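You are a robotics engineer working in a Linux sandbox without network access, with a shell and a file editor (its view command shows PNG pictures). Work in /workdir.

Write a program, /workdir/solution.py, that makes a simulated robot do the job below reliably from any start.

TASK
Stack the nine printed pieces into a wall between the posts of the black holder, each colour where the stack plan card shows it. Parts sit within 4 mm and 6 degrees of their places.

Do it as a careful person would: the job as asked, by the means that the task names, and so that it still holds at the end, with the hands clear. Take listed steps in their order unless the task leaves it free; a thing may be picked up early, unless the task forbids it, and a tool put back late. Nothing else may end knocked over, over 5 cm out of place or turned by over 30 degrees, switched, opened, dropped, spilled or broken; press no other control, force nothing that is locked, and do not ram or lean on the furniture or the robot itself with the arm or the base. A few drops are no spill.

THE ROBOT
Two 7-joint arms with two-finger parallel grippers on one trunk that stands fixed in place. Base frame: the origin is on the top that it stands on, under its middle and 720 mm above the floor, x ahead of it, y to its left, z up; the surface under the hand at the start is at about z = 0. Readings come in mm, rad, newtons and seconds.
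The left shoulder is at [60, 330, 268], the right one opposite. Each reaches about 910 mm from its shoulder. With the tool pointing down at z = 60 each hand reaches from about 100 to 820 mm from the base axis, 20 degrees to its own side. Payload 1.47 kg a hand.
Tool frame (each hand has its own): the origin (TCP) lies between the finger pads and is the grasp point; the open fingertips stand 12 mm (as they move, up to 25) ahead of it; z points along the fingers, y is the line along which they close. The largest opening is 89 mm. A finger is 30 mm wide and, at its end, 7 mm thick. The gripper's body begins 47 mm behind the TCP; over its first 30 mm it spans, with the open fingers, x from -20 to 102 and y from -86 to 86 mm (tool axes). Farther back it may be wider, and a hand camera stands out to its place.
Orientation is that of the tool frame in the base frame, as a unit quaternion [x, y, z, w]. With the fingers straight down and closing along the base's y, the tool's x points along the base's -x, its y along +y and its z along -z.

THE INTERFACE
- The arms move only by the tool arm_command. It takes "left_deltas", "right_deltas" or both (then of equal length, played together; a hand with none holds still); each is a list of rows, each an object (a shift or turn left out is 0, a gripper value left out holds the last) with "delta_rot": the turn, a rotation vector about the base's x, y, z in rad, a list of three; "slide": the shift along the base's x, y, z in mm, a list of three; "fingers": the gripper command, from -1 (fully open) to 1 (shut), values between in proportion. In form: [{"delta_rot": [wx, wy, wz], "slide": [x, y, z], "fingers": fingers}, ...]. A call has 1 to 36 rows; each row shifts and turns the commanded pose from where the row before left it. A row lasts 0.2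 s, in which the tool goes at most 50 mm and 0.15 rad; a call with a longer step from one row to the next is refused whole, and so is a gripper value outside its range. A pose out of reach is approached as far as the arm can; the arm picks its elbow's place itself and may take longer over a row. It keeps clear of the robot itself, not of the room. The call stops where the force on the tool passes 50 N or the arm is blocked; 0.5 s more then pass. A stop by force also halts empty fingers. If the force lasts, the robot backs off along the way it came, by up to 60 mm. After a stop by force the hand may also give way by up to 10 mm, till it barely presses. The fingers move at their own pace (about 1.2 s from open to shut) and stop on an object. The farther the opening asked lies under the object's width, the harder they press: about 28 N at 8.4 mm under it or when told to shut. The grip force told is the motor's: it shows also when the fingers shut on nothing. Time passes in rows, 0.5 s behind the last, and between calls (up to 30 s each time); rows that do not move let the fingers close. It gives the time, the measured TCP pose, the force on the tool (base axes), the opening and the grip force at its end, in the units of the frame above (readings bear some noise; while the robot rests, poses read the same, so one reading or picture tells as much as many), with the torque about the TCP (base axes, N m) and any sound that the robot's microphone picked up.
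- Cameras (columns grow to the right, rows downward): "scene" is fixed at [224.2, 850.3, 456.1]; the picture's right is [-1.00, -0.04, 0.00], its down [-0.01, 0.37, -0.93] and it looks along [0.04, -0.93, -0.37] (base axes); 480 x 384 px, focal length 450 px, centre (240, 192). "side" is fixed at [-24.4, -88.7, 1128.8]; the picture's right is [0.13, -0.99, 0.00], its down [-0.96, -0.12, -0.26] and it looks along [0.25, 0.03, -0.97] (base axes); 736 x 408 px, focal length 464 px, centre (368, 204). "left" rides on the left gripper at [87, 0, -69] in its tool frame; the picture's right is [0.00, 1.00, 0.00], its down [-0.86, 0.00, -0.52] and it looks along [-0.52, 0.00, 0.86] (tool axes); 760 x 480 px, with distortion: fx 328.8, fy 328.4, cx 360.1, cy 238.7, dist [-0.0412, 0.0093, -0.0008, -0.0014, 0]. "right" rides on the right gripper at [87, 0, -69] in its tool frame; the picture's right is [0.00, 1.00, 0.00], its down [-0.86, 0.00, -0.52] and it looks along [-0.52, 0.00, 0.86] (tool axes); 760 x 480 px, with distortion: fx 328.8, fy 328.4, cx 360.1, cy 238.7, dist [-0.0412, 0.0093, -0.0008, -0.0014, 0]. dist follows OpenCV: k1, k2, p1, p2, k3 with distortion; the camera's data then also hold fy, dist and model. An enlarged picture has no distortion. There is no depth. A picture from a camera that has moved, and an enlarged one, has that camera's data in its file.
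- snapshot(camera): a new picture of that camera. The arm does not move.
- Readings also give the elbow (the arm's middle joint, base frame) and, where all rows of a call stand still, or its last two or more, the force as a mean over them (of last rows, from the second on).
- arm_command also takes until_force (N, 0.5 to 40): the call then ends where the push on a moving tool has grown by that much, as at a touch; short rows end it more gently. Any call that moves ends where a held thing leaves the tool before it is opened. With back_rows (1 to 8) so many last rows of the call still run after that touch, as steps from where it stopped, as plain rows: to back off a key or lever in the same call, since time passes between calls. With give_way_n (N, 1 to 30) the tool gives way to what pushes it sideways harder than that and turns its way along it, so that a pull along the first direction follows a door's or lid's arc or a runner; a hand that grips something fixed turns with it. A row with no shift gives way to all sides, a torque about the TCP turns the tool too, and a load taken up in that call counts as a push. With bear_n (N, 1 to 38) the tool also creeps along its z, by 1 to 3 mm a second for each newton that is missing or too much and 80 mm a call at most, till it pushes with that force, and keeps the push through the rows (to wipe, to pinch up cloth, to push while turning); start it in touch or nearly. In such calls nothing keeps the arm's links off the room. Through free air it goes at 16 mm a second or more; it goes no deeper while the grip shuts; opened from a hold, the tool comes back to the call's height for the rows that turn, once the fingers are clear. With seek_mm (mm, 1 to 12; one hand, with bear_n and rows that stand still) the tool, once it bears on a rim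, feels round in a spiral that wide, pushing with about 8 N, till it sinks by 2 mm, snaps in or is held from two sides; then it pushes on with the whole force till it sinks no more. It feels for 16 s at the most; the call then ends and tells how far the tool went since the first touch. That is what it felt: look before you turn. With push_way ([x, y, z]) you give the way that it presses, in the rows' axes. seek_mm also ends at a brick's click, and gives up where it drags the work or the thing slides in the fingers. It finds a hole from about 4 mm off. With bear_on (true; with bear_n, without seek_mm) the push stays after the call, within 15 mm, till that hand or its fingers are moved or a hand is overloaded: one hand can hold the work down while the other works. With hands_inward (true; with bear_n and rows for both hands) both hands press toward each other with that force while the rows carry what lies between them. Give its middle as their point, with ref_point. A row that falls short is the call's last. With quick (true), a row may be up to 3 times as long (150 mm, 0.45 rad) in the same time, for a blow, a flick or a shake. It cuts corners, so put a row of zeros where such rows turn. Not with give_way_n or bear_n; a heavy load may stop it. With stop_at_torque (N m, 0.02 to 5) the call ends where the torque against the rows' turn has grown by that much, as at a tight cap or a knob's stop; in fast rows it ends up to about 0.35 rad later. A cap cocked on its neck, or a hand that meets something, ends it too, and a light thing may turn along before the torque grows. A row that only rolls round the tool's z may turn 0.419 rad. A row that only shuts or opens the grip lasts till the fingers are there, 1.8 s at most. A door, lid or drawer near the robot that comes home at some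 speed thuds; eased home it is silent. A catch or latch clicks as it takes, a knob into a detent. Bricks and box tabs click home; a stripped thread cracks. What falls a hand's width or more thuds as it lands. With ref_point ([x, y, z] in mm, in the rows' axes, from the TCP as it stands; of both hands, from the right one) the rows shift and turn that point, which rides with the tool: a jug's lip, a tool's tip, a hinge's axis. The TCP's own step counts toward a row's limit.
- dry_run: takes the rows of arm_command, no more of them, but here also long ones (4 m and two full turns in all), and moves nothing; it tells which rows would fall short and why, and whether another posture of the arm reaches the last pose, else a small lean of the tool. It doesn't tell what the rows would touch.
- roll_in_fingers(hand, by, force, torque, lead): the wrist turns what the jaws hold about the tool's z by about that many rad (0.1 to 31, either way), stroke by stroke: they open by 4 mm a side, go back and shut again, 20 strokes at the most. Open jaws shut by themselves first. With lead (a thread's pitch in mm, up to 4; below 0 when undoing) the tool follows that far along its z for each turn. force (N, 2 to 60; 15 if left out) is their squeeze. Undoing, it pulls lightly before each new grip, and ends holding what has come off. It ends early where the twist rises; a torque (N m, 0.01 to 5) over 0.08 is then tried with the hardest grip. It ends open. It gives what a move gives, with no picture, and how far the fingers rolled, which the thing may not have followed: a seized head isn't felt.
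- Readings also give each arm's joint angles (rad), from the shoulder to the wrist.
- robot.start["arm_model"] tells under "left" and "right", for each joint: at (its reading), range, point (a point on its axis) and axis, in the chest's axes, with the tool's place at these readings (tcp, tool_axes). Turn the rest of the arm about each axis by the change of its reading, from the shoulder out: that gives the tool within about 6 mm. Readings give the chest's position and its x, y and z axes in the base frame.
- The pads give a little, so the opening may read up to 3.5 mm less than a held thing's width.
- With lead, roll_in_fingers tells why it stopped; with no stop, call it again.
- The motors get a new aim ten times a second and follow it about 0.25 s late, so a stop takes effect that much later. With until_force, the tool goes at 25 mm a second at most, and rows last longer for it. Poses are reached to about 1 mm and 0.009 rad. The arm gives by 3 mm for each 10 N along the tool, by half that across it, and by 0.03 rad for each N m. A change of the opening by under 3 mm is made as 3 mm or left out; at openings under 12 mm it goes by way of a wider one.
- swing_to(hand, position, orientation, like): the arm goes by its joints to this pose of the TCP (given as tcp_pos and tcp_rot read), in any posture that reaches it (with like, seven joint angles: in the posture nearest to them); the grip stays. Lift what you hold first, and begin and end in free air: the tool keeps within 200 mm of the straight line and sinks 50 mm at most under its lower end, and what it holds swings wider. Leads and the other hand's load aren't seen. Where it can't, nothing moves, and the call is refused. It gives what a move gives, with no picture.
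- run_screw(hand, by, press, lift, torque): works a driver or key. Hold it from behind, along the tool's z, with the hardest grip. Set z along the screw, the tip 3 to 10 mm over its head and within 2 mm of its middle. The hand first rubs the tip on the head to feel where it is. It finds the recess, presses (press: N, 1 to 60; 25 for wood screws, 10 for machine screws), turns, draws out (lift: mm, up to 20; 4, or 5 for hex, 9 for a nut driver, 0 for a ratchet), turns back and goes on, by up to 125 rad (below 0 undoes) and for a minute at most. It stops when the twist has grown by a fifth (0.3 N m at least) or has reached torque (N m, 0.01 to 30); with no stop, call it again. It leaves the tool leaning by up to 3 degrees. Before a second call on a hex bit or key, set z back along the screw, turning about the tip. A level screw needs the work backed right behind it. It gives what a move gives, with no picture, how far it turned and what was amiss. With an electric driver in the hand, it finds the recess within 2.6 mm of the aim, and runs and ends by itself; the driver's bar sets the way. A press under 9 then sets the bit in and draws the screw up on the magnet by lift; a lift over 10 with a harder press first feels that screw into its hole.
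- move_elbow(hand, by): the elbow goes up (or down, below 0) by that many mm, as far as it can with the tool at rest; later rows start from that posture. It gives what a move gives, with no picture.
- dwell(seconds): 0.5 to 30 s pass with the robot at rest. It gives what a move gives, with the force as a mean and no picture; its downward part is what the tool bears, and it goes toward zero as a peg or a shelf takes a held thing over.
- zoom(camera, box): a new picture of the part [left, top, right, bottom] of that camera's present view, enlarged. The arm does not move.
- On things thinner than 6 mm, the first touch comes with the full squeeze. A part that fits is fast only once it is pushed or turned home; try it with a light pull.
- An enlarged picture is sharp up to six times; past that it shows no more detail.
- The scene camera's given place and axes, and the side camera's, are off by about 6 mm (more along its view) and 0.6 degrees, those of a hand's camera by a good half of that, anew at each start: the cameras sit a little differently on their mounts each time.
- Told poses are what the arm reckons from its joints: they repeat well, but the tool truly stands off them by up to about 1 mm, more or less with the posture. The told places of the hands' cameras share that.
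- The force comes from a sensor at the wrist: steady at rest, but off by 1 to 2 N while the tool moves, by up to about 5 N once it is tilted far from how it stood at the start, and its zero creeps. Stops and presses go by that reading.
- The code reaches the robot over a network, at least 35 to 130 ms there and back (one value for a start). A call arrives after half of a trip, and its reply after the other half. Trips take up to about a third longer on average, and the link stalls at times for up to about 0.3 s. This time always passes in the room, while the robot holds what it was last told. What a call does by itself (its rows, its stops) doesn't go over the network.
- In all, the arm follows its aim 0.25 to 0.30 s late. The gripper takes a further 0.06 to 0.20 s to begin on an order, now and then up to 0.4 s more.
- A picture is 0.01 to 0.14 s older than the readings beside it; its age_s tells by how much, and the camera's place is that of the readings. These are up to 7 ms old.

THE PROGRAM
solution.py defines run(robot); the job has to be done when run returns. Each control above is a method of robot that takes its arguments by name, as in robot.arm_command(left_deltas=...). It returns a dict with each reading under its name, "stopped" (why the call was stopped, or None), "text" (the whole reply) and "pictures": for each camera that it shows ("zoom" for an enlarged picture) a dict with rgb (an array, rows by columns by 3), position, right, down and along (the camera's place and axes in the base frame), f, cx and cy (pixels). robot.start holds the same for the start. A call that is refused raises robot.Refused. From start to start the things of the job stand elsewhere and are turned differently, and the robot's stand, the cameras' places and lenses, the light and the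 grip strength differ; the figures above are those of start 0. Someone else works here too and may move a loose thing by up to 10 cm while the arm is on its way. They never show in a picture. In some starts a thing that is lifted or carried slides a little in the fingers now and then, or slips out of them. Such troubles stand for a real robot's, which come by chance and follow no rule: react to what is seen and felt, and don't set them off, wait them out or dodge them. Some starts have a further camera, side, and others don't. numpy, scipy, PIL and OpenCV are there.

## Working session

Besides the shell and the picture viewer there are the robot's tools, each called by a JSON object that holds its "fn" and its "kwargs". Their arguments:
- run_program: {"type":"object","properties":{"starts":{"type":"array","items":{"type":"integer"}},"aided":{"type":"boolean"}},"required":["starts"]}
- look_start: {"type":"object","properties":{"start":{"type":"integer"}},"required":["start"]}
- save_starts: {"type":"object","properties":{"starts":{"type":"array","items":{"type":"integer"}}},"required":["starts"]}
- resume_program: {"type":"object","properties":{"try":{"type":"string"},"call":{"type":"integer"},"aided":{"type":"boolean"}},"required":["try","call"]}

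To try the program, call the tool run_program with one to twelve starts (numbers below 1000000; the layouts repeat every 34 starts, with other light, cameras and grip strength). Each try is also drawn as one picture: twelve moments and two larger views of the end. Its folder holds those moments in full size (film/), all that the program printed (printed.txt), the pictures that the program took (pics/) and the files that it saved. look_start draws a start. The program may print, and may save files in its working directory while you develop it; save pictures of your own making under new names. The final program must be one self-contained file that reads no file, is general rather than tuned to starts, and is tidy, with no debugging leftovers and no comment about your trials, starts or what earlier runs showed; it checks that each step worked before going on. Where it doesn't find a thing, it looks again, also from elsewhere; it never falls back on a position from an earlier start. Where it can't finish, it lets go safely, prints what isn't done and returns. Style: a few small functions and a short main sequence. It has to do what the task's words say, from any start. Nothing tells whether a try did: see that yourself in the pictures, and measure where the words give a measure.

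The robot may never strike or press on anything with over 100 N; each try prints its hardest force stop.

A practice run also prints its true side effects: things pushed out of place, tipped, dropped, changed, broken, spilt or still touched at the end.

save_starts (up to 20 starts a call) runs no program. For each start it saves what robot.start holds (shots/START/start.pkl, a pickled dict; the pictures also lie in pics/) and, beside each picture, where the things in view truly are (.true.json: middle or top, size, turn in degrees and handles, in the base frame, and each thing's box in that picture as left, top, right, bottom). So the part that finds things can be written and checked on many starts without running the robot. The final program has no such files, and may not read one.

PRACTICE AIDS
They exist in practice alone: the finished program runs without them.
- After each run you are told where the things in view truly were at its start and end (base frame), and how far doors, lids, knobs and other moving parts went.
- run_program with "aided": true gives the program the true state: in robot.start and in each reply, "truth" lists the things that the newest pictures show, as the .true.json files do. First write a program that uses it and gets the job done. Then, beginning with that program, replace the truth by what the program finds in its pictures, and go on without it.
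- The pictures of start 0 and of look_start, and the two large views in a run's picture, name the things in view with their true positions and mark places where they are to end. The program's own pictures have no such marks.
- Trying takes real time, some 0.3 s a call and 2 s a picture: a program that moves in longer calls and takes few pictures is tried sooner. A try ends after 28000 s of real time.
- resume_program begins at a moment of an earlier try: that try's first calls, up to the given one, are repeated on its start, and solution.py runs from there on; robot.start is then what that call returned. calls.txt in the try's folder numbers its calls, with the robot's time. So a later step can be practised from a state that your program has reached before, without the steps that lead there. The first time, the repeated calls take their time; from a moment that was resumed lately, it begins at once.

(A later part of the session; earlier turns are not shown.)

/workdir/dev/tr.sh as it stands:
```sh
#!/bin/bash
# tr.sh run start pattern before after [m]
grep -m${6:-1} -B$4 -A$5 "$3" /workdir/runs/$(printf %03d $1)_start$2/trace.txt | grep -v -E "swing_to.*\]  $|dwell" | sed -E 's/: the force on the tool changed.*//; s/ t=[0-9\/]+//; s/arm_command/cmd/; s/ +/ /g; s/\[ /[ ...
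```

{"fn": "run_program", "kwargs": {"starts": [2053,2040,2043,2044,2047,2050,2055,2060,2065,2069,2073,2049], "aided": true}}

```text
start 2053: the program ran to its end; ended at 1271 s after 718 calls; force stops 0; side effects: none; picture: runs/015_start2053/film.png
truly, at the start (base frame, mm): teal straight piece middle [541.0, 156.0, 14.0], turned -150.0 degrees; purple t-shaped piece middle [31.0, 122.0, 14.0], turned 70.0 degrees; orange l-shaped piece middle [615.0, 368.0, 14.0], turned 155.0 degrees; pink l-shaped piece middle [183.0, -118.0, 14.0], turned -153.0 degrees; red zigzag piece middle [153.0, 80.0, 14.0], turned -124.0 degrees; green zigzag piece middle [721.0, 415.0, 14.0], turned 29.0 degrees; blue t-shaped piece middle [605.0, 534.0, 14.0], turned 64.0 degrees; white l-shaped piece middle [327.0, 2.0, 14.0], turned 14.0 degrees; yellow square piece middle [463.0, 462.0, 14.0], turned -117.0 degrees; stack plan card middle [620.0, 23.0, 133.0], turned -134.0 degrees; filament reel middle [450.0, -266.0, 654.0], turned -135.0 degrees
truly, at the end (base frame, mm): teal straight piece middle [406.0, 219.0, 22.0], turned -135.0 degrees; purple t-shaped piece middle [363.0, 257.0, 28.0], turned -135.0 degrees; orange l-shaped piece middle [337.0, 150.0, 36.0], turned -135.0 degrees; pink l-shaped piece middle [317.0, 129.0, 36.0], turned -135.0 degrees; red zigzag piece middle [376.0, 190.0, 63.0], turned -135.0 degrees; green zigzag piece middle [407.0, 219.0, 77.0], turned -135.0 degrees; blue t-shaped piece middle [605.0, 534.0, 14.0], turned 64.0 degrees; white l-shaped piece middle [357.0, 170.0, 91.0], turned -135.0 degrees; yellow square piece middle [306.0, 120.0, 91.0], turned 45.0 degrees; filament reel middle [450.0,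 -266.0, 654.0], turned -135.0 degrees
Trying again: the red piece is not where it was expected
Trying again: the pink piece did not go into its place
Trying again: a piece slipped out of the fingers
Trying again: a piece slipped out of the fingers
Trying again: the purple piece cannot be set down as planned
Trying again: a piece slipped out of the fingers
Trying again: no hand can move the purple piece
Trying again: no hand can move the purple piece
Trying again: no hand can move the purple piece
Trying again: no hand can move the purple piece
Trying again: no hand can move the purple piece
Trying again: no hand can move the purple piece
Not done: no hand can move the purple piece. Pieces not seen in their places: purple, blue.
real 1927 s, cpu 231 s, 180 pictures

start 2040: the program ran to its end; ended at 1389 s after 744 calls; force stops 0; side effects: none; picture: runs/015_start2040/film.png
truly, at the start (base frame, mm): teal straight piece middle [460.0, 143.0, 14.0], turned -71.0 degrees; purple t-shaped piece middle [166.0, -403.0, 14.0], turned 24.0 degrees; orange l-shaped piece middle [328.0, 180.0, 14.0], turned 111.0 degrees; pink l-shaped piece middle [330.0, -452.0, 14.0], turned -109.0 degrees; red zigzag piece middle [174.0, -249.0, 14.0], turned -126.0 degrees; green zigzag piece middle [404.0, 315.0, 14.0], turned 5.0 degrees; blue t-shaped piece middle [238.0, 303.0, 14.0], turned 177.0 degrees; white l-shaped piece middle [349.0, -296.0, 14.0], turned 94.0 degrees; yellow square piece middle [173.0, 156.0, 14.0], turned 16.0 degrees; tape roll middle [656.0, 410.0, 542.0], turned -90.0 degrees; stack plan card middle [525.0, -181.0, 133.0], turned -88.0 degrees; filament reel middle [656.0, -320.0, 654.0], turned -90.0 degrees
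truly, at the end (base frame, mm): teal straight piece middle [282.0, -8.0, 22.0], turned -90.0 degrees; purple t-shaped piece middle [282.0, 48.0, 50.0], turned -89.0 degrees; orange l-shaped piece middle [282.0, -105.0, 36.0], turned -89.0 degrees; pink l-shaped piece middle [281.0, -133.0, 36.0], turned -89.0 degrees; red zigzag piece middle [284.0, -50.0, 63.0], turned -89.0 degrees; green zigzag piece middle [282.0, -8.0, 77.0], turned -90.0 degrees; blue t-shaped piece middle [282.0, 33.0, 91.0], turned 90.0 degrees; white l-shaped piece middle [282.0, -78.0, 91.0], turned -89.0 degrees; yellow square piece middle [282.0, -148.0, 91.0], turned -90.0 degrees
Trying again: the teal piece is not where it was expected
Trying again: a piece slipped out of the fingers
Trying again: a piece slipped out of the fingers
Trying again: a piece slipped out of the fingers
Trying again: the wall has changed
The wall is built as the card shows it.
real 2037 s, cpu 221 s, 167 pictures

start 2043: the program ran to its end; ended at 1359 s after 757 calls; force stops 0; side effects: none; picture: runs/015_start2043/film.png
truly, at the start (base frame, mm): teal straight piece middle [621.0, 220.0, 14.0], turned -125.0 degrees; purple t-shaped piece middle [160.0, 24.0, 14.0], turned 16.0 degrees; orange l-shaped piece middle [577.0, 303.0, 14.0], turned 48.0 degrees; pink l-shaped piece middle [231.0, -122.0, 14.0], turned 105.0 degrees; red zigzag piece middle [178.0, 160.0, 14.0], turned -118.0 degrees; green zigzag piece middle [683.0, 478.0, 14.0], turned -14.0 degrees; blue t-shaped piece middle [519.0, 547.0, 14.0], turned -70.0 degrees; white l-shaped piece middle [324.0, 1.0, 14.0], turned 99.0 degrees; yellow square piece middle [499.0, 361.0, 14.0], turned -114.0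 degrees; stack plan card middle [584.0, -13.0, 133.0], turned -136.0 degrees
truly, at the end (base frame, mm): teal straight piece middle [406.0, 219.0, 22.0], turned 45.0 degrees; purple t-shaped piece middle [446.0, 259.0, 50.0], turned -135.0 degrees; orange l-shaped piece middle [336.0, 150.0, 36.0], turned -135.0 degrees; pink l-shaped piece middle [317.0, 131.0, 36.0], turned -135.0 degrees; red zigzag piece middle [377.0, 190.0, 63.0], turned 45.0 degrees; green zigzag piece middle [406.0, 219.0, 77.0], turned 45.0 degrees; blue t-shaped piece middle [436.0, 249.0, 91.0], turned 45.0 degrees; white l-shaped piece middle [356.0, 171.0, 91.0], turned -136.0 degrees; yellow square piece middle [307.0, 121.0, 91.0], turned -135.0 degrees
Trying again: the wall has changed
Trying again: a piece slipped out of the fingers
Trying again: a piece slipped out of the fingers
Trying again: a piece slipped out of the fingers
Trying again: a piece slipped out of the fingers
Trying again: the wall has changed
The wall is built as the card shows it.
real 1994 s, cpu 238 s, 179 pictures

start 2044: the program ran to its end; ended at 1066 s after 593 calls; force stops 0; side effects: none; picture: runs/015_start2044/film.png
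truly, at the start (base frame, mm): teal straight piece middle [436.0, 413.0, 14.0], turned -64.0 degrees; purple t-shaped piece middle [228.0, -118.0, 14.0], turned 24.0 degrees; orange l-shaped piece middle [373.0, 543.0, 14.0], turned 65.0 degrees; pink l-shaped piece middle [473.0, 5.0, 14.0], turned 97.0 degrees; red zigzag piece middle [130.0, 183.0, 14.0], turned -65.0 degrees; green zigzag piece middle [405.0, 697.0, 14.0], turned -128.0 degrees; blue t-shaped piece middle [138.0, 644.0, 14.0], turned -154.0 degrees; white l-shaped piece middle [360.0, 63.0, 14.0], turned 18.0 degrees; yellow square piece middle [205.0, 520.0, 14.0], turned -90.0 degrees; stack plan card middle [616.0, 358.0, 133.0], turned -90.0 degrees
truly, at the end (base frame, mm): teal straight piece middle [333.0, 342.0, 22.0], turned 90.0 degrees; purple t-shaped piece middle [332.0, 397.0, 50.0], turned -90.0 degrees; orange l-shaped piece middle [333.0, 244.0, 36.0], turned -90.0 degrees; pink l-shaped piece middle [333.0, 216.0, 36.0], turned -90.0 degrees; red zigzag piece middle [332.0, 300.0, 63.0], turned 90.0 degrees; green zigzag piece middle [332.0, 342.0, 77.0], turned -90.0 degrees; blue t-shaped piece middle [333.0, 383.0, 91.0], turned -90.0 degrees; white l-shaped piece middle [332.0, 272.0, 91.0], turned -90.0 degrees; yellow square piece middle [333.0, 202.0, 91.0], turned 90.0 degrees
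Trying again: the teal piece is not where it was expected
Trying again: the red piece is not where it was expected
Trying again: the pink piece is not where it was expected
Trying again: a piece slipped out of the fingers
Trying again: the purple piece is not where it was expected
The wall is built as the card shows it.
real 1632 s, cpu 180 s, 138 pictures

start 2047: the program ran to its end; ended at 1140 s after 649 calls; force stops 0; side effects: none; picture: runs/015_start2047/film.png
truly, at the start (base frame, mm): teal straight piece middle [319.0, 43.0, 14.0], turned 122.0 degrees; purple t-shaped piece middle [481.0, -544.0, 14.0], turned 59.0 degrees; orange l-shaped piece middle [235.0, -6.0, 14.0], turned -148.0 degrees; pink l-shaped piece middle [776.0, -354.0, 14.0], turned -150.0 degrees; red zigzag piece middle [333.0, -437.0, 14.0], turned -8.0 degrees; green zigzag piece middle [183.0, 96.0, 14.0], turned 152.0 degrees; blue t-shaped piece middle [116.0, -98.0, 14.0], turned 50.0 degrees; white l-shaped piece middle [606.0, -301.0, 14.0], turned -7.0 degrees; yellow square piece middle [180.0, -171.0, 14.0], turned -45.0 degrees; stack plan card middle [584.0, -10.0, 133.0], turned -47.0 degrees
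truly, at the end (base frame, mm): teal straight piece middle [347.0, -159.0, 22.0], turned 135.0 degrees; purple t-shaped piece middle [307.0, -120.0, 50.0], turned -45.0 degrees; orange l-shaped piece middle [417.0, -229.0, 36.0], turned -45.0 degrees; pink l-shaped piece middle [436.0, -249.0, 36.0], turned -45.0 degrees; red zigzag piece middle [377.0, -190.0, 63.0], turned -45.0 degrees; green zigzag piece middle [347.0, -161.0, 77.0], turned -45.0 degrees; blue t-shaped piece middle [317.0, -130.0, 91.0], turned 135.0 degrees; white l-shaped piece middle [397.0, -210.0, 91.0], turned -45.0 degrees; yellow square piece middle [446.0, -259.0, 91.0], turned 135.0 degrees; tape roll middle [315.0, 400.0, 542.0], turned -45.0 degrees
Trying again: a piece slipped out of the fingers
Trying again: a piece slipped out of the fingers
Trying again: the yellow piece is not where it was expected
Trying again: a piece slipped out of the fingers
The wall is built as the card shows it.
real 1815 s, cpu 216 s, 147 pictures

start 2050: the program ran to its end; ended at 1188 s after 681 calls; force stops 0; side effects: none; picture: runs/015_start2050/film.png
truly, at the start (base frame, mm): teal straight piece middle [457.0, 356.0, 14.0], turned 137.0 degrees; purple t-shaped piece middle [198.0, -124.0, 14.0], turned 164.0 degrees; orange l-shaped piece middle [348.0, 413.0, 14.0], turned 82.0 degrees; pink l-shaped piece middle [485.0, -184.0, 14.0], turned -28.0 degrees; red zigzag piece middle [177.0, 54.0, 14.0], turned 29.0 degrees; green zigzag piece middle [515.0, 497.0, 14.0], turned -9.0 degrees; blue t-shaped piece middle [156.0, 526.0, 14.0], turned 82.0 degrees; white l-shaped piece middle [464.0, -1.0, 14.0], turned 73.0 degrees; yellow square piece middle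 [202.0, 397.0, 14.0], turned -96.0 degrees; stack plan card middle [626.0, 200.0, 133.0], turned -90.0 degrees; tape roll middle [706.0, 660.0, 542.0], turned -90.0 degrees; filament reel middle [706.0, -70.0, 654.0], turned -90.0 degrees
truly, at the end (base frame, mm): teal straight piece middle [333.0, 241.0, 22.0], turned -90.0 degrees; purple t-shaped piece middle [332.0, 298.0, 50.0], turned -90.0 degrees; orange l-shaped piece middle [332.0, 144.0, 36.0], turned -90.0 degrees; pink l-shaped piece middle [332.0, 116.0, 36.0], turned -90.0 degrees; red zigzag piece middle [333.0, 200.0, 63.0], turned 90.0 degrees; green zigzag piece middle [332.0, 242.0, 77.0], turned -89.0 degrees; blue t-shaped piece middle [332.0, 283.0, 91.0], turned 91.0 degrees; white l-shaped piece middle [333.0, 172.0, 91.0], turned -90.0 degrees; yellow square piece middle [332.0, 102.0, 91.0], turned -90.0 degrees
Trying again: a piece slipped out of the fingers
Trying again: the orange piece is not where it was expected
Trying again: a piece slipped out of the fingers
Trying again: the wall has changed
The wall is built as the card shows it.
real 1757 s, cpu 196 s, 156 pictures

start 2055: the program ran to its end; ended at 1281 s after 715 calls; force stops 0; side effects: none; picture: runs/015_start2055/film.png
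truly, at the start (base frame, mm): teal straight piece middle [433.0, 35.0, 14.0], turned -62.0 degrees; purple t-shaped piece middle [296.0, -470.0, 14.0], turned 16.0 degrees; orange l-shaped piece middle [360.0, 228.0, 14.0], turned 73.0 degrees; pink l-shaped piece middle [433.0, -391.0, 14.0], turned -58.0 degrees; red zigzag piece middle [216.0, -168.0, 14.0], turned 153.0 degrees; green zigzag piece middle [447.0, 386.0, 14.0], turned 171.0 degrees; blue t-shaped piece middle [192.0, 342.0, 14.0], turned 121.0 degrees; white l-shaped piece middle [382.0, -225.0, 14.0], turned -78.0 degrees; yellow square piece middle [155.0, 160.0, 14.0], turned -57.0 degrees; stack plan card middle [619.0, -59.0, 133.0], turned -88.0 degrees
truly, at the end (base frame, mm): teal straight piece middle [332.0, -8.0, 22.0], turned 90.0 degrees; purple t-shaped piece middle [332.0, 48.0, 50.0], turned -91.0 degrees; orange l-shaped piece middle [332.0, -107.0, 36.0], turned -90.0 degrees; pink l-shaped piece middle [332.0, -134.0, 36.0], turned -90.0 degrees; red zigzag piece middle [332.0, -50.0, 63.0], turned -90.0 degrees; green zigzag piece middle [332.0, -8.0, 77.0], turned 90.0 degrees; blue t-shaped piece middle [332.0, 33.0, 91.0], turned -90.0 degrees; white l-shaped piece middle [332.0, -78.0, 91.0], turned -90.0 degrees; yellow square piece middle [332.0, -149.0, 91.0], turned 90.0 degrees
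Trying again: a piece slipped out of the fingers
Trying again: a piece slipped out of the fingers
Trying again: a piece slipped out of the fingers
Trying again: a piece slipped out of the fingers
Trying again: a piece slipped out of the fingers
The wall is built as the card shows it.
real 1926 s, cpu 197 s, 164 pictures

start 2060: the program ran to its end; ended at 1138 s after 631 calls; force stops 0; side effects: none; picture: runs/015_start2060/film.png
truly, at the start (base frame, mm): teal straight piece middle [551.0, 165.0, 14.0], turned -123.0 degrees; purple t-shaped piece middle [138.0, -14.0, 14.0], turned 130.0 degrees; orange l-shaped piece middle [572.0, 344.0, 14.0], turned 40.0 degrees; pink l-shaped piece middle [240.0, -77.0, 14.0], turned -177.0 degrees; red zigzag piece middle [194.0, 103.0, 14.0], turned -147.0 degrees; green zigzag piece middle [750.0, 346.0, 14.0], turned -51.0 degrees; blue t-shaped piece middle [549.0, 511.0, 14.0], turned -30.0 degrees; white l-shaped piece middle [367.0, 15.0, 14.0], turned 157.0 degrees; yellow square piece middle [491.0, 419.0, 14.0], turned -89.0 degrees; stack plan card middle [572.0, -26.0, 133.0], turned -136.0 degrees
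truly, at the end (base frame, mm): teal straight piece middle [406.0, 220.0, 22.0], turned 45.0 degrees; purple t-shaped piece middle [446.0, 258.0, 50.0], turned -135.0 degrees; orange l-shaped piece middle [337.0, 149.0, 36.0], turned -135.0 degrees; pink l-shaped piece middle [317.0, 130.0, 36.0], turned -135.0 degrees; red zigzag piece middle [376.0, 189.0, 63.0], turned -135.0 degrees; green zigzag piece middle [406.0, 219.0, 77.0], turned -135.0 degrees; blue t-shaped piece middle [435.0, 248.0, 91.0], turned -135.0 degrees; white l-shaped piece middle [356.0, 170.0, 91.0], turned -135.0 degrees; yellow square piece middle [307.0, 120.0, 91.0], turned -135.0 degrees
Trying again: the wall has changed
Trying again: the pink piece is not where it was expected
Trying again: a piece slipped out of the fingers
Trying again: a piece slipped out of the fingers
The wall is built as the card shows it.
real 1731 s, cpu 191 s, 149 pictures

start 2065: the program ran to its end; ended at 2200 s after 1186 calls; force stops 0; side effects: none; picture: runs/015_start2065/film.png
truly, at the start (base frame, mm): teal straight piece middle [413.0, 77.0, 14.0], turned -84.0 degrees; purple t-shaped piece middle [292.0, -352.0, 14.0], turned -141.0 degrees; orange l-shaped piece middle [347.0, 194.0, 14.0], turned 94.0 degrees; pink l-shaped piece middle [439.0, -436.0, 14.0], turned -105.0 degrees; red zigzag piece middle [201.0, -169.0, 14.0], turned -168.0 degrees; green zigzag piece middle [478.0, 289.0, 14.0], turned -3.0 degrees; blue t-shaped piece middle [277.0, 337.0, 14.0], turned -26.0 degrees; white l-shaped piece middle [411.0, -306.0, 14.0], turned 67.0 degrees; yellow square piece middle [226.0, 218.0, 14.0], turned -90.0 degrees; stack plan card middle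 [611.0, -37.0, 133.0], turned -88.0 degrees; tape roll middle [706.0, 410.0, 542.0], turned -90.0 degrees
truly, at the end (base frame, mm): teal straight piece middle [332.0, -7.0, 22.0], turned 90.0 degrees; purple t-shaped piece middle [332.0, 48.0, 50.0], turned -90.0 degrees; orange l-shaped piece middle [332.0, -107.0, 36.0], turned -90.0 degrees; pink l-shaped piece middle [331.0, -135.0, 36.0], turned -90.0 degrees; red zigzag piece middle [333.0, -51.0, 63.0], turned 91.0 degrees; green zigzag piece middle [333.0, -9.0, 77.0], turned -90.0 degrees; blue t-shaped piece middle [332.0, 33.0, 91.0], turned 90.0 degrees; white l-shaped piece middle [332.0, -78.0, 91.0], turned -90.0 degrees; yellow square piece middle [330.0, -148.0, 91.0], turned 90.0 degrees
Trying again: a piece slipped out of the fingers
Trying again: the red piece lies askew in the fingers
Trying again: the pink piece did not go into its place
Trying again: a piece slipped out of the fingers
Trying again: the pink piece did not go into its place
Trying again: a piece slipped out of the fingers
Trying again: a piece slipped out of the fingers
Trying again: the wall has changed
Trying again: the purple piece did not go into its place
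Trying again: the purple piece did not go into its place
Trying again: the purple piece did not go into its place
The wall is built as the card shows it.
real 3330 s, cpu 436 s, 341 pictures

start 2069: the program ran to its end; ended at 1250 s after 698 calls; force stops 0; side effects: none; picture: runs/015_start2069/film.png
truly, at the start (base frame, mm): teal straight piece middle [599.0, 279.0, 14.0], turned -145.0 degrees; purple t-shaped piece middle [139.0, 28.0, 14.0], turned -48.0 degrees; orange l-shaped piece middle [569.0, 353.0, 14.0], turned 35.0 degrees; pink l-shaped piece middle [240.0, -100.0, 14.0], turned 113.0 degrees; red zigzag piece middle [119.0, 157.0, 14.0], turned 66.0 degrees; green zigzag piece middle [680.0, 471.0, 14.0], turned -71.0 degrees; blue t-shaped piece middle [442.0, 570.0, 14.0], turned -121.0 degrees; white l-shaped piece middle [281.0, 14.0, 14.0], turned 76.0 degrees; yellow square piece middle [431.0, 409.0, 14.0], turned -147.0 degrees; stack plan card middle [658.0, 63.0, 133.0], turned -134.0 degrees
truly, at the end (base frame, mm): teal straight piece middle [406.0, 219.0, 22.0], turned 45.0 degrees; purple t-shaped piece middle [445.0, 258.0, 50.0], turned -135.0 degrees; orange l-shaped piece middle [337.0, 150.0, 36.0], turned -135.0 degrees; pink l-shaped piece middle [317.0, 129.0, 36.0], turned -135.0 degrees; red zigzag piece middle [376.0, 189.0, 63.0], turned 45.0 degrees; green zigzag piece middle [405.0, 219.0, 77.0], turned 45.0 degrees; blue t-shaped piece middle [435.0, 248.0, 91.0], turned 45.0 degrees; white l-shaped piece middle [356.0, 169.0, 91.0], turned -135.0 degrees; yellow square piece middle [307.0, 120.0, 91.0], turned 45.0 degrees; filament reel middle [450.0, -266.0, 654.0],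 turned -135.0 degrees
Trying again: a piece slipped out of the fingers
Trying again: a piece slipped out of the fingers
Trying again: the red piece is not where it was expected
Trying again: a piece slipped out of the fingers
Trying again: the green piece is not where it was expected
The wall is built as the card shows it.
real 1973 s, cpu 234 s, 170 pictures

start 2073: the program ran to its end; ended at 1726 s after 918 calls; force stops 0; side effects: none; picture: runs/015_start2073/film.png
truly, at the start (base frame, mm): teal straight piece middle [372.0, 119.0, 14.0], turned -85.0 degrees; purple t-shaped piece middle [199.0, -340.0, 14.0], turned 44.0 degrees; orange l-shaped piece middle [290.0, 166.0, 14.0], turned 54.0 degrees; pink l-shaped piece middle [331.0, -416.0, 14.0], turned -112.0 degrees; red zigzag piece middle [87.0, -189.0, 14.0], turned -112.0 degrees; green zigzag piece middle [205.0, 356.0, 14.0], turned 14.0 degrees; blue t-shaped piece middle [143.0, 245.0, 14.0], turned -86.0 degrees; white l-shaped piece middle [312.0, -291.0, 14.0], turned 108.0 degrees; yellow square piece middle [100.0, 149.0, 14.0], turned -179.0 degrees; stack plan card middle [511.0, -48.0, 133.0], turned -90.0 degrees
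truly, at the end (base frame, mm): teal straight piece middle [233.0, -8.0, 22.0], turned -90.0 degrees; purple t-shaped piece middle [232.0, 48.0, 50.0], turned -90.0 degrees; orange l-shaped piece middle [232.0, -107.0, 36.0], turned -90.0 degrees; pink l-shaped piece middle [232.0, -135.0, 36.0], turned -90.0 degrees; red zigzag piece middle [231.0, -51.0, 63.0], turned 91.0 degrees; green zigzag piece middle [232.0, -8.0, 77.0], turned -89.0 degrees; blue t-shaped piece middle [232.0, 33.0, 91.0], turned -90.0 degrees; white l-shaped piece middle [231.0, -79.0, 91.0], turned -89.0 degrees; yellow square piece middle [232.0, -148.0, 91.0], turned -90.0 degrees
Trying again: a piece slipped out of the fingers
Trying again: a piece slipped out of the fingers
Trying again: a piece slipped out of the fingers
Trying again: a piece slipped out of the fingers
Trying again: the grip missed the green piece
Trying again: the grip missed the green piece
Trying again: the grip missed the green piece
Trying again: the green piece is not where it was expected
Trying again: the grip missed the green piece
The wall is built as the card shows it.
real 2259 s, cpu 246 s, 189 pictures

start 2049: the program ran to its end; ended at 1388 s after 808 calls; force stops 0; side effects: none; picture: runs/015_start2049/film.png
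truly, at the start (base frame, mm): teal straight piece middle [646.0, 246.0, 14.0], turned -127.0 degrees; purple t-shaped piece middle [75.0, 118.0, 14.0], turned -126.0 degrees; orange l-shaped piece middle [576.0, 332.0, 14.0], turned 59.0 degrees; pink l-shaped piece middle [122.0, -136.0, 14.0], turned -148.0 degrees; red zigzag piece middle [213.0, 215.0, 14.0], turned -127.0 degrees; green zigzag piece middle [649.0, 497.0, 14.0], turned -85.0 degrees; blue t-shaped piece middle [529.0, 535.0, 14.0], turned 19.0 degrees; white l-shaped piece middle [275.0, -39.0, 14.0], turned 70.0 degrees; yellow square piece middle [364.0, 437.0, 14.0], turned -146.0 degrees; stack plan card middle [584.0, -16.0, 133.0], turned -136.0 degrees
truly, at the end (base frame, mm): teal straight piece middle [406.0, 220.0, 22.0], turned -135.0 degrees; purple t-shaped piece middle [446.0, 259.0, 50.0], turned -135.0 degrees; orange l-shaped piece middle [337.0, 150.0, 36.0], turned -135.0 degrees; pink l-shaped piece middle [317.0, 130.0, 36.0], turned -135.0 degrees; red zigzag piece middle [376.0, 189.0, 63.0], turned -135.0 degrees; green zigzag piece middle [406.0, 220.0, 77.0], turned 45.0 degrees; blue t-shaped piece middle [435.0, 249.0, 91.0], turned -135.0 degrees; white l-shaped piece middle [357.0, 170.0, 91.0], turned -135.0 degrees; yellow square piece middle [307.0, 120.0, 91.0], turned 45.0 degrees
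Trying again: the wall has changed
Trying again: the red piece is not where it was expected
Trying again: a piece slipped out of the fingers
Trying again: a piece slipped out of the fingers
Trying again: the white piece is not where it was expected
Trying again: a piece slipped out of the fingers
The wall is built as the card shows it.
real 2080 s, cpu 215 s, 182 pictures
```

```bash
cd /workdir/dev; for s in 2053 2065 2073; do echo "== $s"; grep -E "FAULT|PRINT|LOWERED False|SLIP|FALLEN.*True" ../runs/015_start$s/trace.txt | sed -E 's/ +/ /g; s/\[ /[/g; s/PRINT Trying again//' | cut -c1-110 | uniq; done
```

```text
== 2053
FAULT blocked teal
 SLIP True [-5.92 -0.1 0.31 -0.1 -2.25 0.01] 0.93 159
 LOWERED False [-6.23 0.13 3.46 -0.1 2.73 0.03]
 SLIP True [-0.14 0.23 4.71 -0.2 3.54 -0.53] 0.96 127
FAULT moved red [-3.18 68.79 0. -0. 0. -3.28]
: the red piece is not where it was expected
 LOWERED False [1.06 0.68 28.46 -0.23 0.2 0. ]
 LOWERED False [0.98 0.34 28.38 -0.31 0.1 -0.05]
 LOWERED False [1.11 0.89 28.48 0.23 -0.04 0.05]
 LOWERED False [1.03 0.48 28.39 -0.36 -0.03 0.13]
 LOWERED False [1.07 0.76 28.31 -0.18 0.03 0.06]
: the pink piece did not go into its place
 LOWERED False [0.59 0.73 28.3 0.03 0.2 -0.03]
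 LOWERED False [0.5 0.45 4.31 -0.23 -0.73 -0.03]
FAULT wall white [350.62 163.67 135.96]
: a piece slipped out of the fingers
 FALLEN white 0.93 310 1 True True [350.67 163.73 96.48] [0.01 0.01 1. ]
 SLIP True [0.93 1.29 6.38 -0.11 -0.62 0.43] 0.93 150
FAULT wall yellow [305.78 119.28 159.11]
: a piece slipped out of the fingers
 FALLEN yellow 0.92 223 1 True False [303.83 124.73 92.09] [0.01 0. 1. ]
 SLIP True [0.38 -0.18 7.07 -0.25 -0.72 0.14] 0.89 142
 SLIP True [-4.38 0.48 5.17 -0.12 6.85 0.27] 0.93 93
: the purple piece cannot be set down as planned
FAULT wall purple [403.17 297.21 155.08]
: a piece slipped out of the fingers
: no hand can move the purple piece
PRINT Not done: no hand can move the purple piece. Pieces not seen in their places: purple, blue.
PRINT real 1927 s, cpu 231 s, 180 pictures
== 2065
FAULT wall teal [331.41 -8.92 39.68]
: a piece slipped out of the fingers
 FALLEN teal 0.98 154 1 True True [331.79 -9.67 23.16] [-0. 0.02 1. ]
FAULT wall red [331.03 -49.66 103.29]
 SLIP False [0. 0. 0. 0. 0. 0.] -0.34 97
: the red piece lies askew in the fingers
 SLIP False [0. 0. 0. 0. 0. 0.] 0.04 59
 SLIP True [-6.96 -0.46 21.11 0.05 -29.83 0.22] 0.63 56
 SLIP True [6. -0.26 19.8 -0.03 29.9 0.2 ] 0.95 66
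 SLIP True [-0.21 -0.26 5.4 -0.11 -1.9 -0.06] 0.92 172
 LOWERED False [0.64 -0. 28.18 0.17 -0.08 0.13]
 LOWERED False [0.65 -0.18 27.95 0.11 0.12 0.08]
 LOWERED False [0.72 0.91 28.4 0.23 -0.04 0.14]
 LOWERED False [0.48 0.04 28.21 0.02 -0.25 0.08]
 LOWERED False [0.7 0.66 27.88 0.37 -0. 0.12]
: the pink piece did not go into its place
 SLIP True [-0.02 0.3 6.37 0.01 -1.45 -0.06] 0.92 83
FAULT wall pink [330.8 -142.33 137.71]
: a piece slipped out of the fingers
 FALLEN pink 0.98 214 1 True False [337.64 -136.22 70.27] [0. 0.01 1. ]
 LOWERED False [0.53 0.17 28.02 0.35 -0.04 -0.16]
 LOWERED False [0.16 0.53 28.1 0.49 -0.11 -0.11]
 LOWERED False [0.68 0.19 27.95 0.52 0.03 0.02]
 LOWERED False [0.46 0.28 28.11 0.13 -0.24 -0.01]
 LOWERED False [0.67 -0.26 27.87 0.29 -0.02 0.04]
: the pink piece did not go into its place
 LOWERED False [0.16 -0.22 27.99 0.37 0. -0.28]
 LOWERED False [0.61 0.14 27.91 0.15 -0.2 -0.2 ]
FAULT topple white [391.36 -290.28 84.49]
: a piece slipped out of the fingers
 SLIP True [-1.89 -0.33 5.5 0.09 1.45 0.03] 0.87 150
FAULT wall yellow [330.66 -149.13 159.91]
: a piece slipped out of the fingers
 FALLEN yellow 0.86 256 1 True True [328.94 -148.32 92.79] [0. 0.02 1. ]
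: the wall has changed
 LOWERED False [0.1 0.24 27.22 0.04 -0.06 0.25]
 LOWERED False [0.09 1.04 27.18 0.09 0.44 0.06]
 LOWERED False [0.43 0.09 27.17 -0.03 0.36 0.56]
 LOWERED False [-0.37 0.76 27.47 0.55 -0.02 -0.12]
 LOWERED False [0.12 0.35 27.37 0.4 0.02 0.54]
: the purple piece did not go into its place
 LOWERED False [-0.61 0.2 27.27 -0.2 -0.59 0.02]
 LOWERED False [-0.55 -0.1 27.36 -0.17 -0.59 0.12]
 LOWERED False [0.14 0.24 27.3 0.02 -0.24 0.13]
 LOWERED False [-0.6 0.39 27.07 0.07 -0.73 -0.03]
 LOWERED False [-0.72 0.4 27.05 -0.02 -0.53 -0.2 ]
: the purple piece did not go into its place
 LOWERED False [-0.2 0.17 27.44 0.67 0.2 0.27]
 LOWERED False [-0.36 0.9 27.53 0.71 0.31 0.23]
 LOWERED False [0.22 0.59 27.39 0.4 0.63 0.21]
 LOWERED False [-0.58 1.21 27.23 0.48 -0.09 -0.21]
 LOWERED False [-0.36 0.34 27.4 0.44 0.25 0.43]
: the purple piece did not go into its place
 SLIP True [-0.12 2.12 4.85 0.27 -2.12 -0.01] 0.89 81
 LOWERED False [-0.73 0.13 63.99 0.44 0.39 -0.28]
 LOWERED False [-0.82 0.03 27.33 0.14 -0. -0.14]
 LOWERED False [0.28 0.54 27.47 -0.04 0.26 -0.04]
 LOWERED False [-0.95 0.03 27.03 -0.06 -0.02 -0.23]
PRINT The wall is built as the card shows it.
PRINT real 3330 s, cpu 436 s, 341 pictures
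== 2073
 SLIP True [4.22 -0.87 7.75 -0.17 0.47 0.13] 0.86 75
FAULT topple teal [332.19 281.79 61.63]
: a piece slipped out of the fingers
FAULT wall orange [172.07 -92.02 76.17]
: a piece slipped out of the fingers
 FALLEN orange 0.96 298 1 True False [190.04 -91.21 23.97] [-0.01 -0.71 0.71]
FAULT blocked red
 SLIP True [4.89 0. -0.18 0.15 0.14 -0.08] 0.94 127
 LOWERED False [4.39 0.06 27.29 0.05 -0.53 -0.3 ]
 SLIP True [0.87 0.61 3.12 0.31 4.14 -0.03] 0.94 81
FAULT wall white [231.86 -77.88 138.01]
: a piece slipped out of the fingers
 FALLEN white 0.98 256 1 True False [236.2 1.57 83.4 ] [0.95 0.01 0.32]
FAULT wall green [231.83 -16.91 172.85]
: a piece slipped out of the fingers
: the grip missed the green piece
: the green piece is not where it was expected
: the grip missed the green piece
 SLIP True [2.39 -1.44 -3.74 0.23 -4.49 -0.28] 0.90 62
 SLIP True [2.05 -0.42 6.87 0.1 -0.18 -0.11] 0.92 83
PRINT The wall is built as the card shows it.
PRINT real 2259 s, cpu 246 s, 189 pictures
```

```bash
cd /workdir/dev && ./tr.sh 15 2073 "grip missed" 12 0 2; grep -E "pic|PLAN" ../runs/015_start2073/trace.txt | grep -A1 "PLAN green" | cut -c1-120; ./tr.sh 15 2053 "cannot be set down" 7 14; grep -E "pic" ../runs/015_start2053/trace.txt | tail -2
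```

```text
 #561 right cmd w=88.4 F=[-0.1 0.1 -0.4]  slide [-14.12 2.41 -16.35] err [4.42 -1.11 4.65 -0. 1.34 3.61]
 #562 right cmd w=71.5 F=[-0.1 0.4 0. ] 
 #563 pic 122 snapshot pick/confirm
 #564 right cmd w=71.5 F=[-0.3 0. 0. ]  slide [-5.98 0.3 -15.2 ] err [2.78 0.2 2.6 -0.1 0.87 1.8 ]
 #565 right cmd w=71.5 F=[-0.2 0.1 -0.2]  slide [1.51 -15.12 -60.56] err [1.59 0.22 0.66 -0.26 0.47 0.85]
 #566 right cmd w=57.2 F=[-0.3 0. 1.1] 
 #567 right cmd w=71.2 F=[-0.2 0. -0.3] 
 #568 right cmd w=71.2 F=[-0.1 0. -0.4]  slide [-6. 16.79 66.26] err [1.6 -2.59 -11.46 -0.13 0.08 0.84]
PRINT Trying again: the grip missed the green piece
--
 slide [-54.08 75.42 -97.89] err [-0.02 0.08 -0.51 0.04 -0.11 -0.32]
 #589 right cmd w=71.2 F=[-0.2 -0.4 -0.1]  slide [-83.07 41.63 -106.84] err [3.07 -2.23 4.44 0.34 -0.11 -0.64]
 #590 pic 126 snapshot pick/confirm
 #591 right cmd w=71.2 F=[-0.2 -0.3 -0.1]  slide [-1.35 0.75 -14.1 ] err [2.45 -1.05 2.8 0.28 0.26 -0.2 ]
 #592 right cmd w=71.2 F=[-0.2 -0.3 0. ]  slide [1.88 -13.86 -60.75] err [1.22 -1.34 0.75 0.28 0.26 -0.2 ]
 #593 right cmd w=57.2 F=[-0.1 -0.2 0.2] 
 #594 right cmd w=71.5 F=[-0.1 -0.3 -0.1] 
 #595 right cmd w=71.5 F=[-0.1 -0.4 -0.3]  slide [-6.17 17.74 66.26] err [1.27 -2.54 -7.86 -0.05 0.12 0.32]
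PRINT Trying again: the grip missed the green piece
PLAN green left cost 15.4 at [205.04 354.23  13.61] tilt 15 w 55 -> [331.91 229.6   13.7 ] 15
  #492 pic 108 snapshot pick/confirm
--
PLAN green left cost 20.2 at [332.02 230.59  13.69] tilt 60 w 55 -> [391.91 229.63  27.75] 30
  #507 pic 112 snapshot pick/confirm
--
PLAN green right cost 8.0 at [393.   230.02  27.75] tilt 60 w 27 -> wall 30
  #524 pic 116 snapshot pick/confirm
--
PLAN green right cost 27.8 at [158.41  63.47  13.6 ] tilt 15 w 55 -> [ 432.2  -350.35   13.73] 15
  #563 pic 122 snapshot pick/confirm
--
PLAN green right cost 28.6 at [155.92  63.99  13.61] tilt 15 w 55 -> [ 332.19 -330.4    13.63] 15
  #590 pic 126 snapshot pick/confirm
--
PLAN green right cost 29.7 at [155.23  64.41  13.61] tilt 15 w 55 -> [ 332.18 -310.4    13.63] 15
  #615 pic 130 snapshot pick/confirm
--
PLAN green right cost 25.3 at [159.65  65.53  13.61] tilt 15 w 27 -> [ 392.23 -410.37   13.68] 15
  #640 pic 134 snapshot pick/confirm
--
PLAN green right cost 30.0 at [158.8   65.02  13.61] tilt 15 w 55 -> [ 372.22 -390.38   13.67] 15
  #667 pic 138 snapshot pick/confirm
--
PLAN green left cost 22.9 at [159.    65.02  13.62] tilt 15 w 27 -> [371.91 229.62  13.74] 15
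  #688 pic 142 snapshot pick/confirm
--
PLAN green left cost 19.4 at [372.07 228.98  13.73] tilt 60 w 55 -> [291.9  249.58  27.66] 30
  #704 pic 146 snapshot pick/confirm
--
PLAN green right cost 7.2 at [292.97 249.67  27.65] tilt 60 w 27 -> wall 30
  #723 pic 150 snapshot pick/confirm
 #585 left cmd w=55.5 F=[0.2 -0.2 0. ] 
 #586 left cmd w=55.5 F=[0.4 -0.5 -0.5] 
 slide [-0.4 0.76 49.31] err [0.7 0.44 -0.41 -0.02 -0.2 -0.12]
 #589 pic 150 snapshot set_on_table
 SLIP True [-4.38 0.48 5.17 -0.12 6.85 0.27] 0.93 93
PRINT Trying again: the purple piece cannot be set down as planned
 #590 left cmd w=55.2 F=[-0.1 -0.4 -0.3]  slide [0.16 0.52 11.14] err [-0.36 -0.12 0.16 0.01 -0.09 -0.12]
 #591 pic 151 snapshot take_stock/put_down
 HOLD True [-0.34 -0.2 0.26 0.08 -0.17 0.06] 0.92 93
 #594 pic 152 snapshot take_stock/put_down/set_on_table
 HOLD True [1.66 -0.64 0.8 0.06 0.01 0.17] 0.85 93
 #595 left cmd w=55.2 F=[0.2 -0.5 -0.4]  slide [-0.15 2.32 -42.17] err [0.85 -0.32 -0.03 -0.08 -0.04 0.02]
 #596 left cmd w=55.2 F=[0.3 0.2 0.1] stopped in row 8 (left hand) slide [-0.85 0.32 -15.97] err [0.65 -0.62 6.57 -0.08 -0.04 0.02]
 #597 pic 153 snapshot take_stock/put_down/set_on_table
 HOLD True [0.27 0.18 -0.11 0.15 0.26 0.11] 0.85 93
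  #717 pic 179 snapshot take_stock/inspect_wall/look_at
PRINT real 1927 s, cpu 231 s, 180 pictures
```

```bash
cd /workdir && cat build.sh && wc -l parts/* && ls dev
```

```text
#!/bin/bash
# build.sh [dev|fault]
cd /workdir; cat parts/[a-z]_*.py > solution.py; [ -n "$1" ] && cat dev/debug.py >> solution.py; [ "$1" = fault ] && cat dev/faults.py >> solution.py; python -m py_compile solution.py; wc -l solution.py
  154 parts/a_geometry.py
   67 parts/b_shapes.py
  317 parts/c_vision.py
  169 parts/d_arm.py
  448 parts/e_job.py
  381 parts/f_main.py
 1536 total
base.py
carve.py
col.py
debug.py
ed.py
fails.py
faults.py
g1.py
g2.py
g3.py
g4.py
kin0.py
layouts.pkl
lib.py
m.png
mont.py
mw.py
parts_v1
parts_v2
parts_v3
r1.py
r2.py
r3.py
r4.py
r5.py
r6.py
r7.py
show.py
show2.py
show3.py
side_0.png
side_12.png
side_18.png
side_24.png
side_30.png
side_6.png
side_rest.png
t.py
t1.py
t10.py
t11.py
t12.py
t13.py
t14.py
t15.py
t16.py
t17.py
t18.py
t19.py
t2.py
t20.py
t21.py
t22.py
t23.py
t3.py
t4.py
t5.py
t6.py
t7.py
t8.py
t8b.py
t9.py
tr.sh
```

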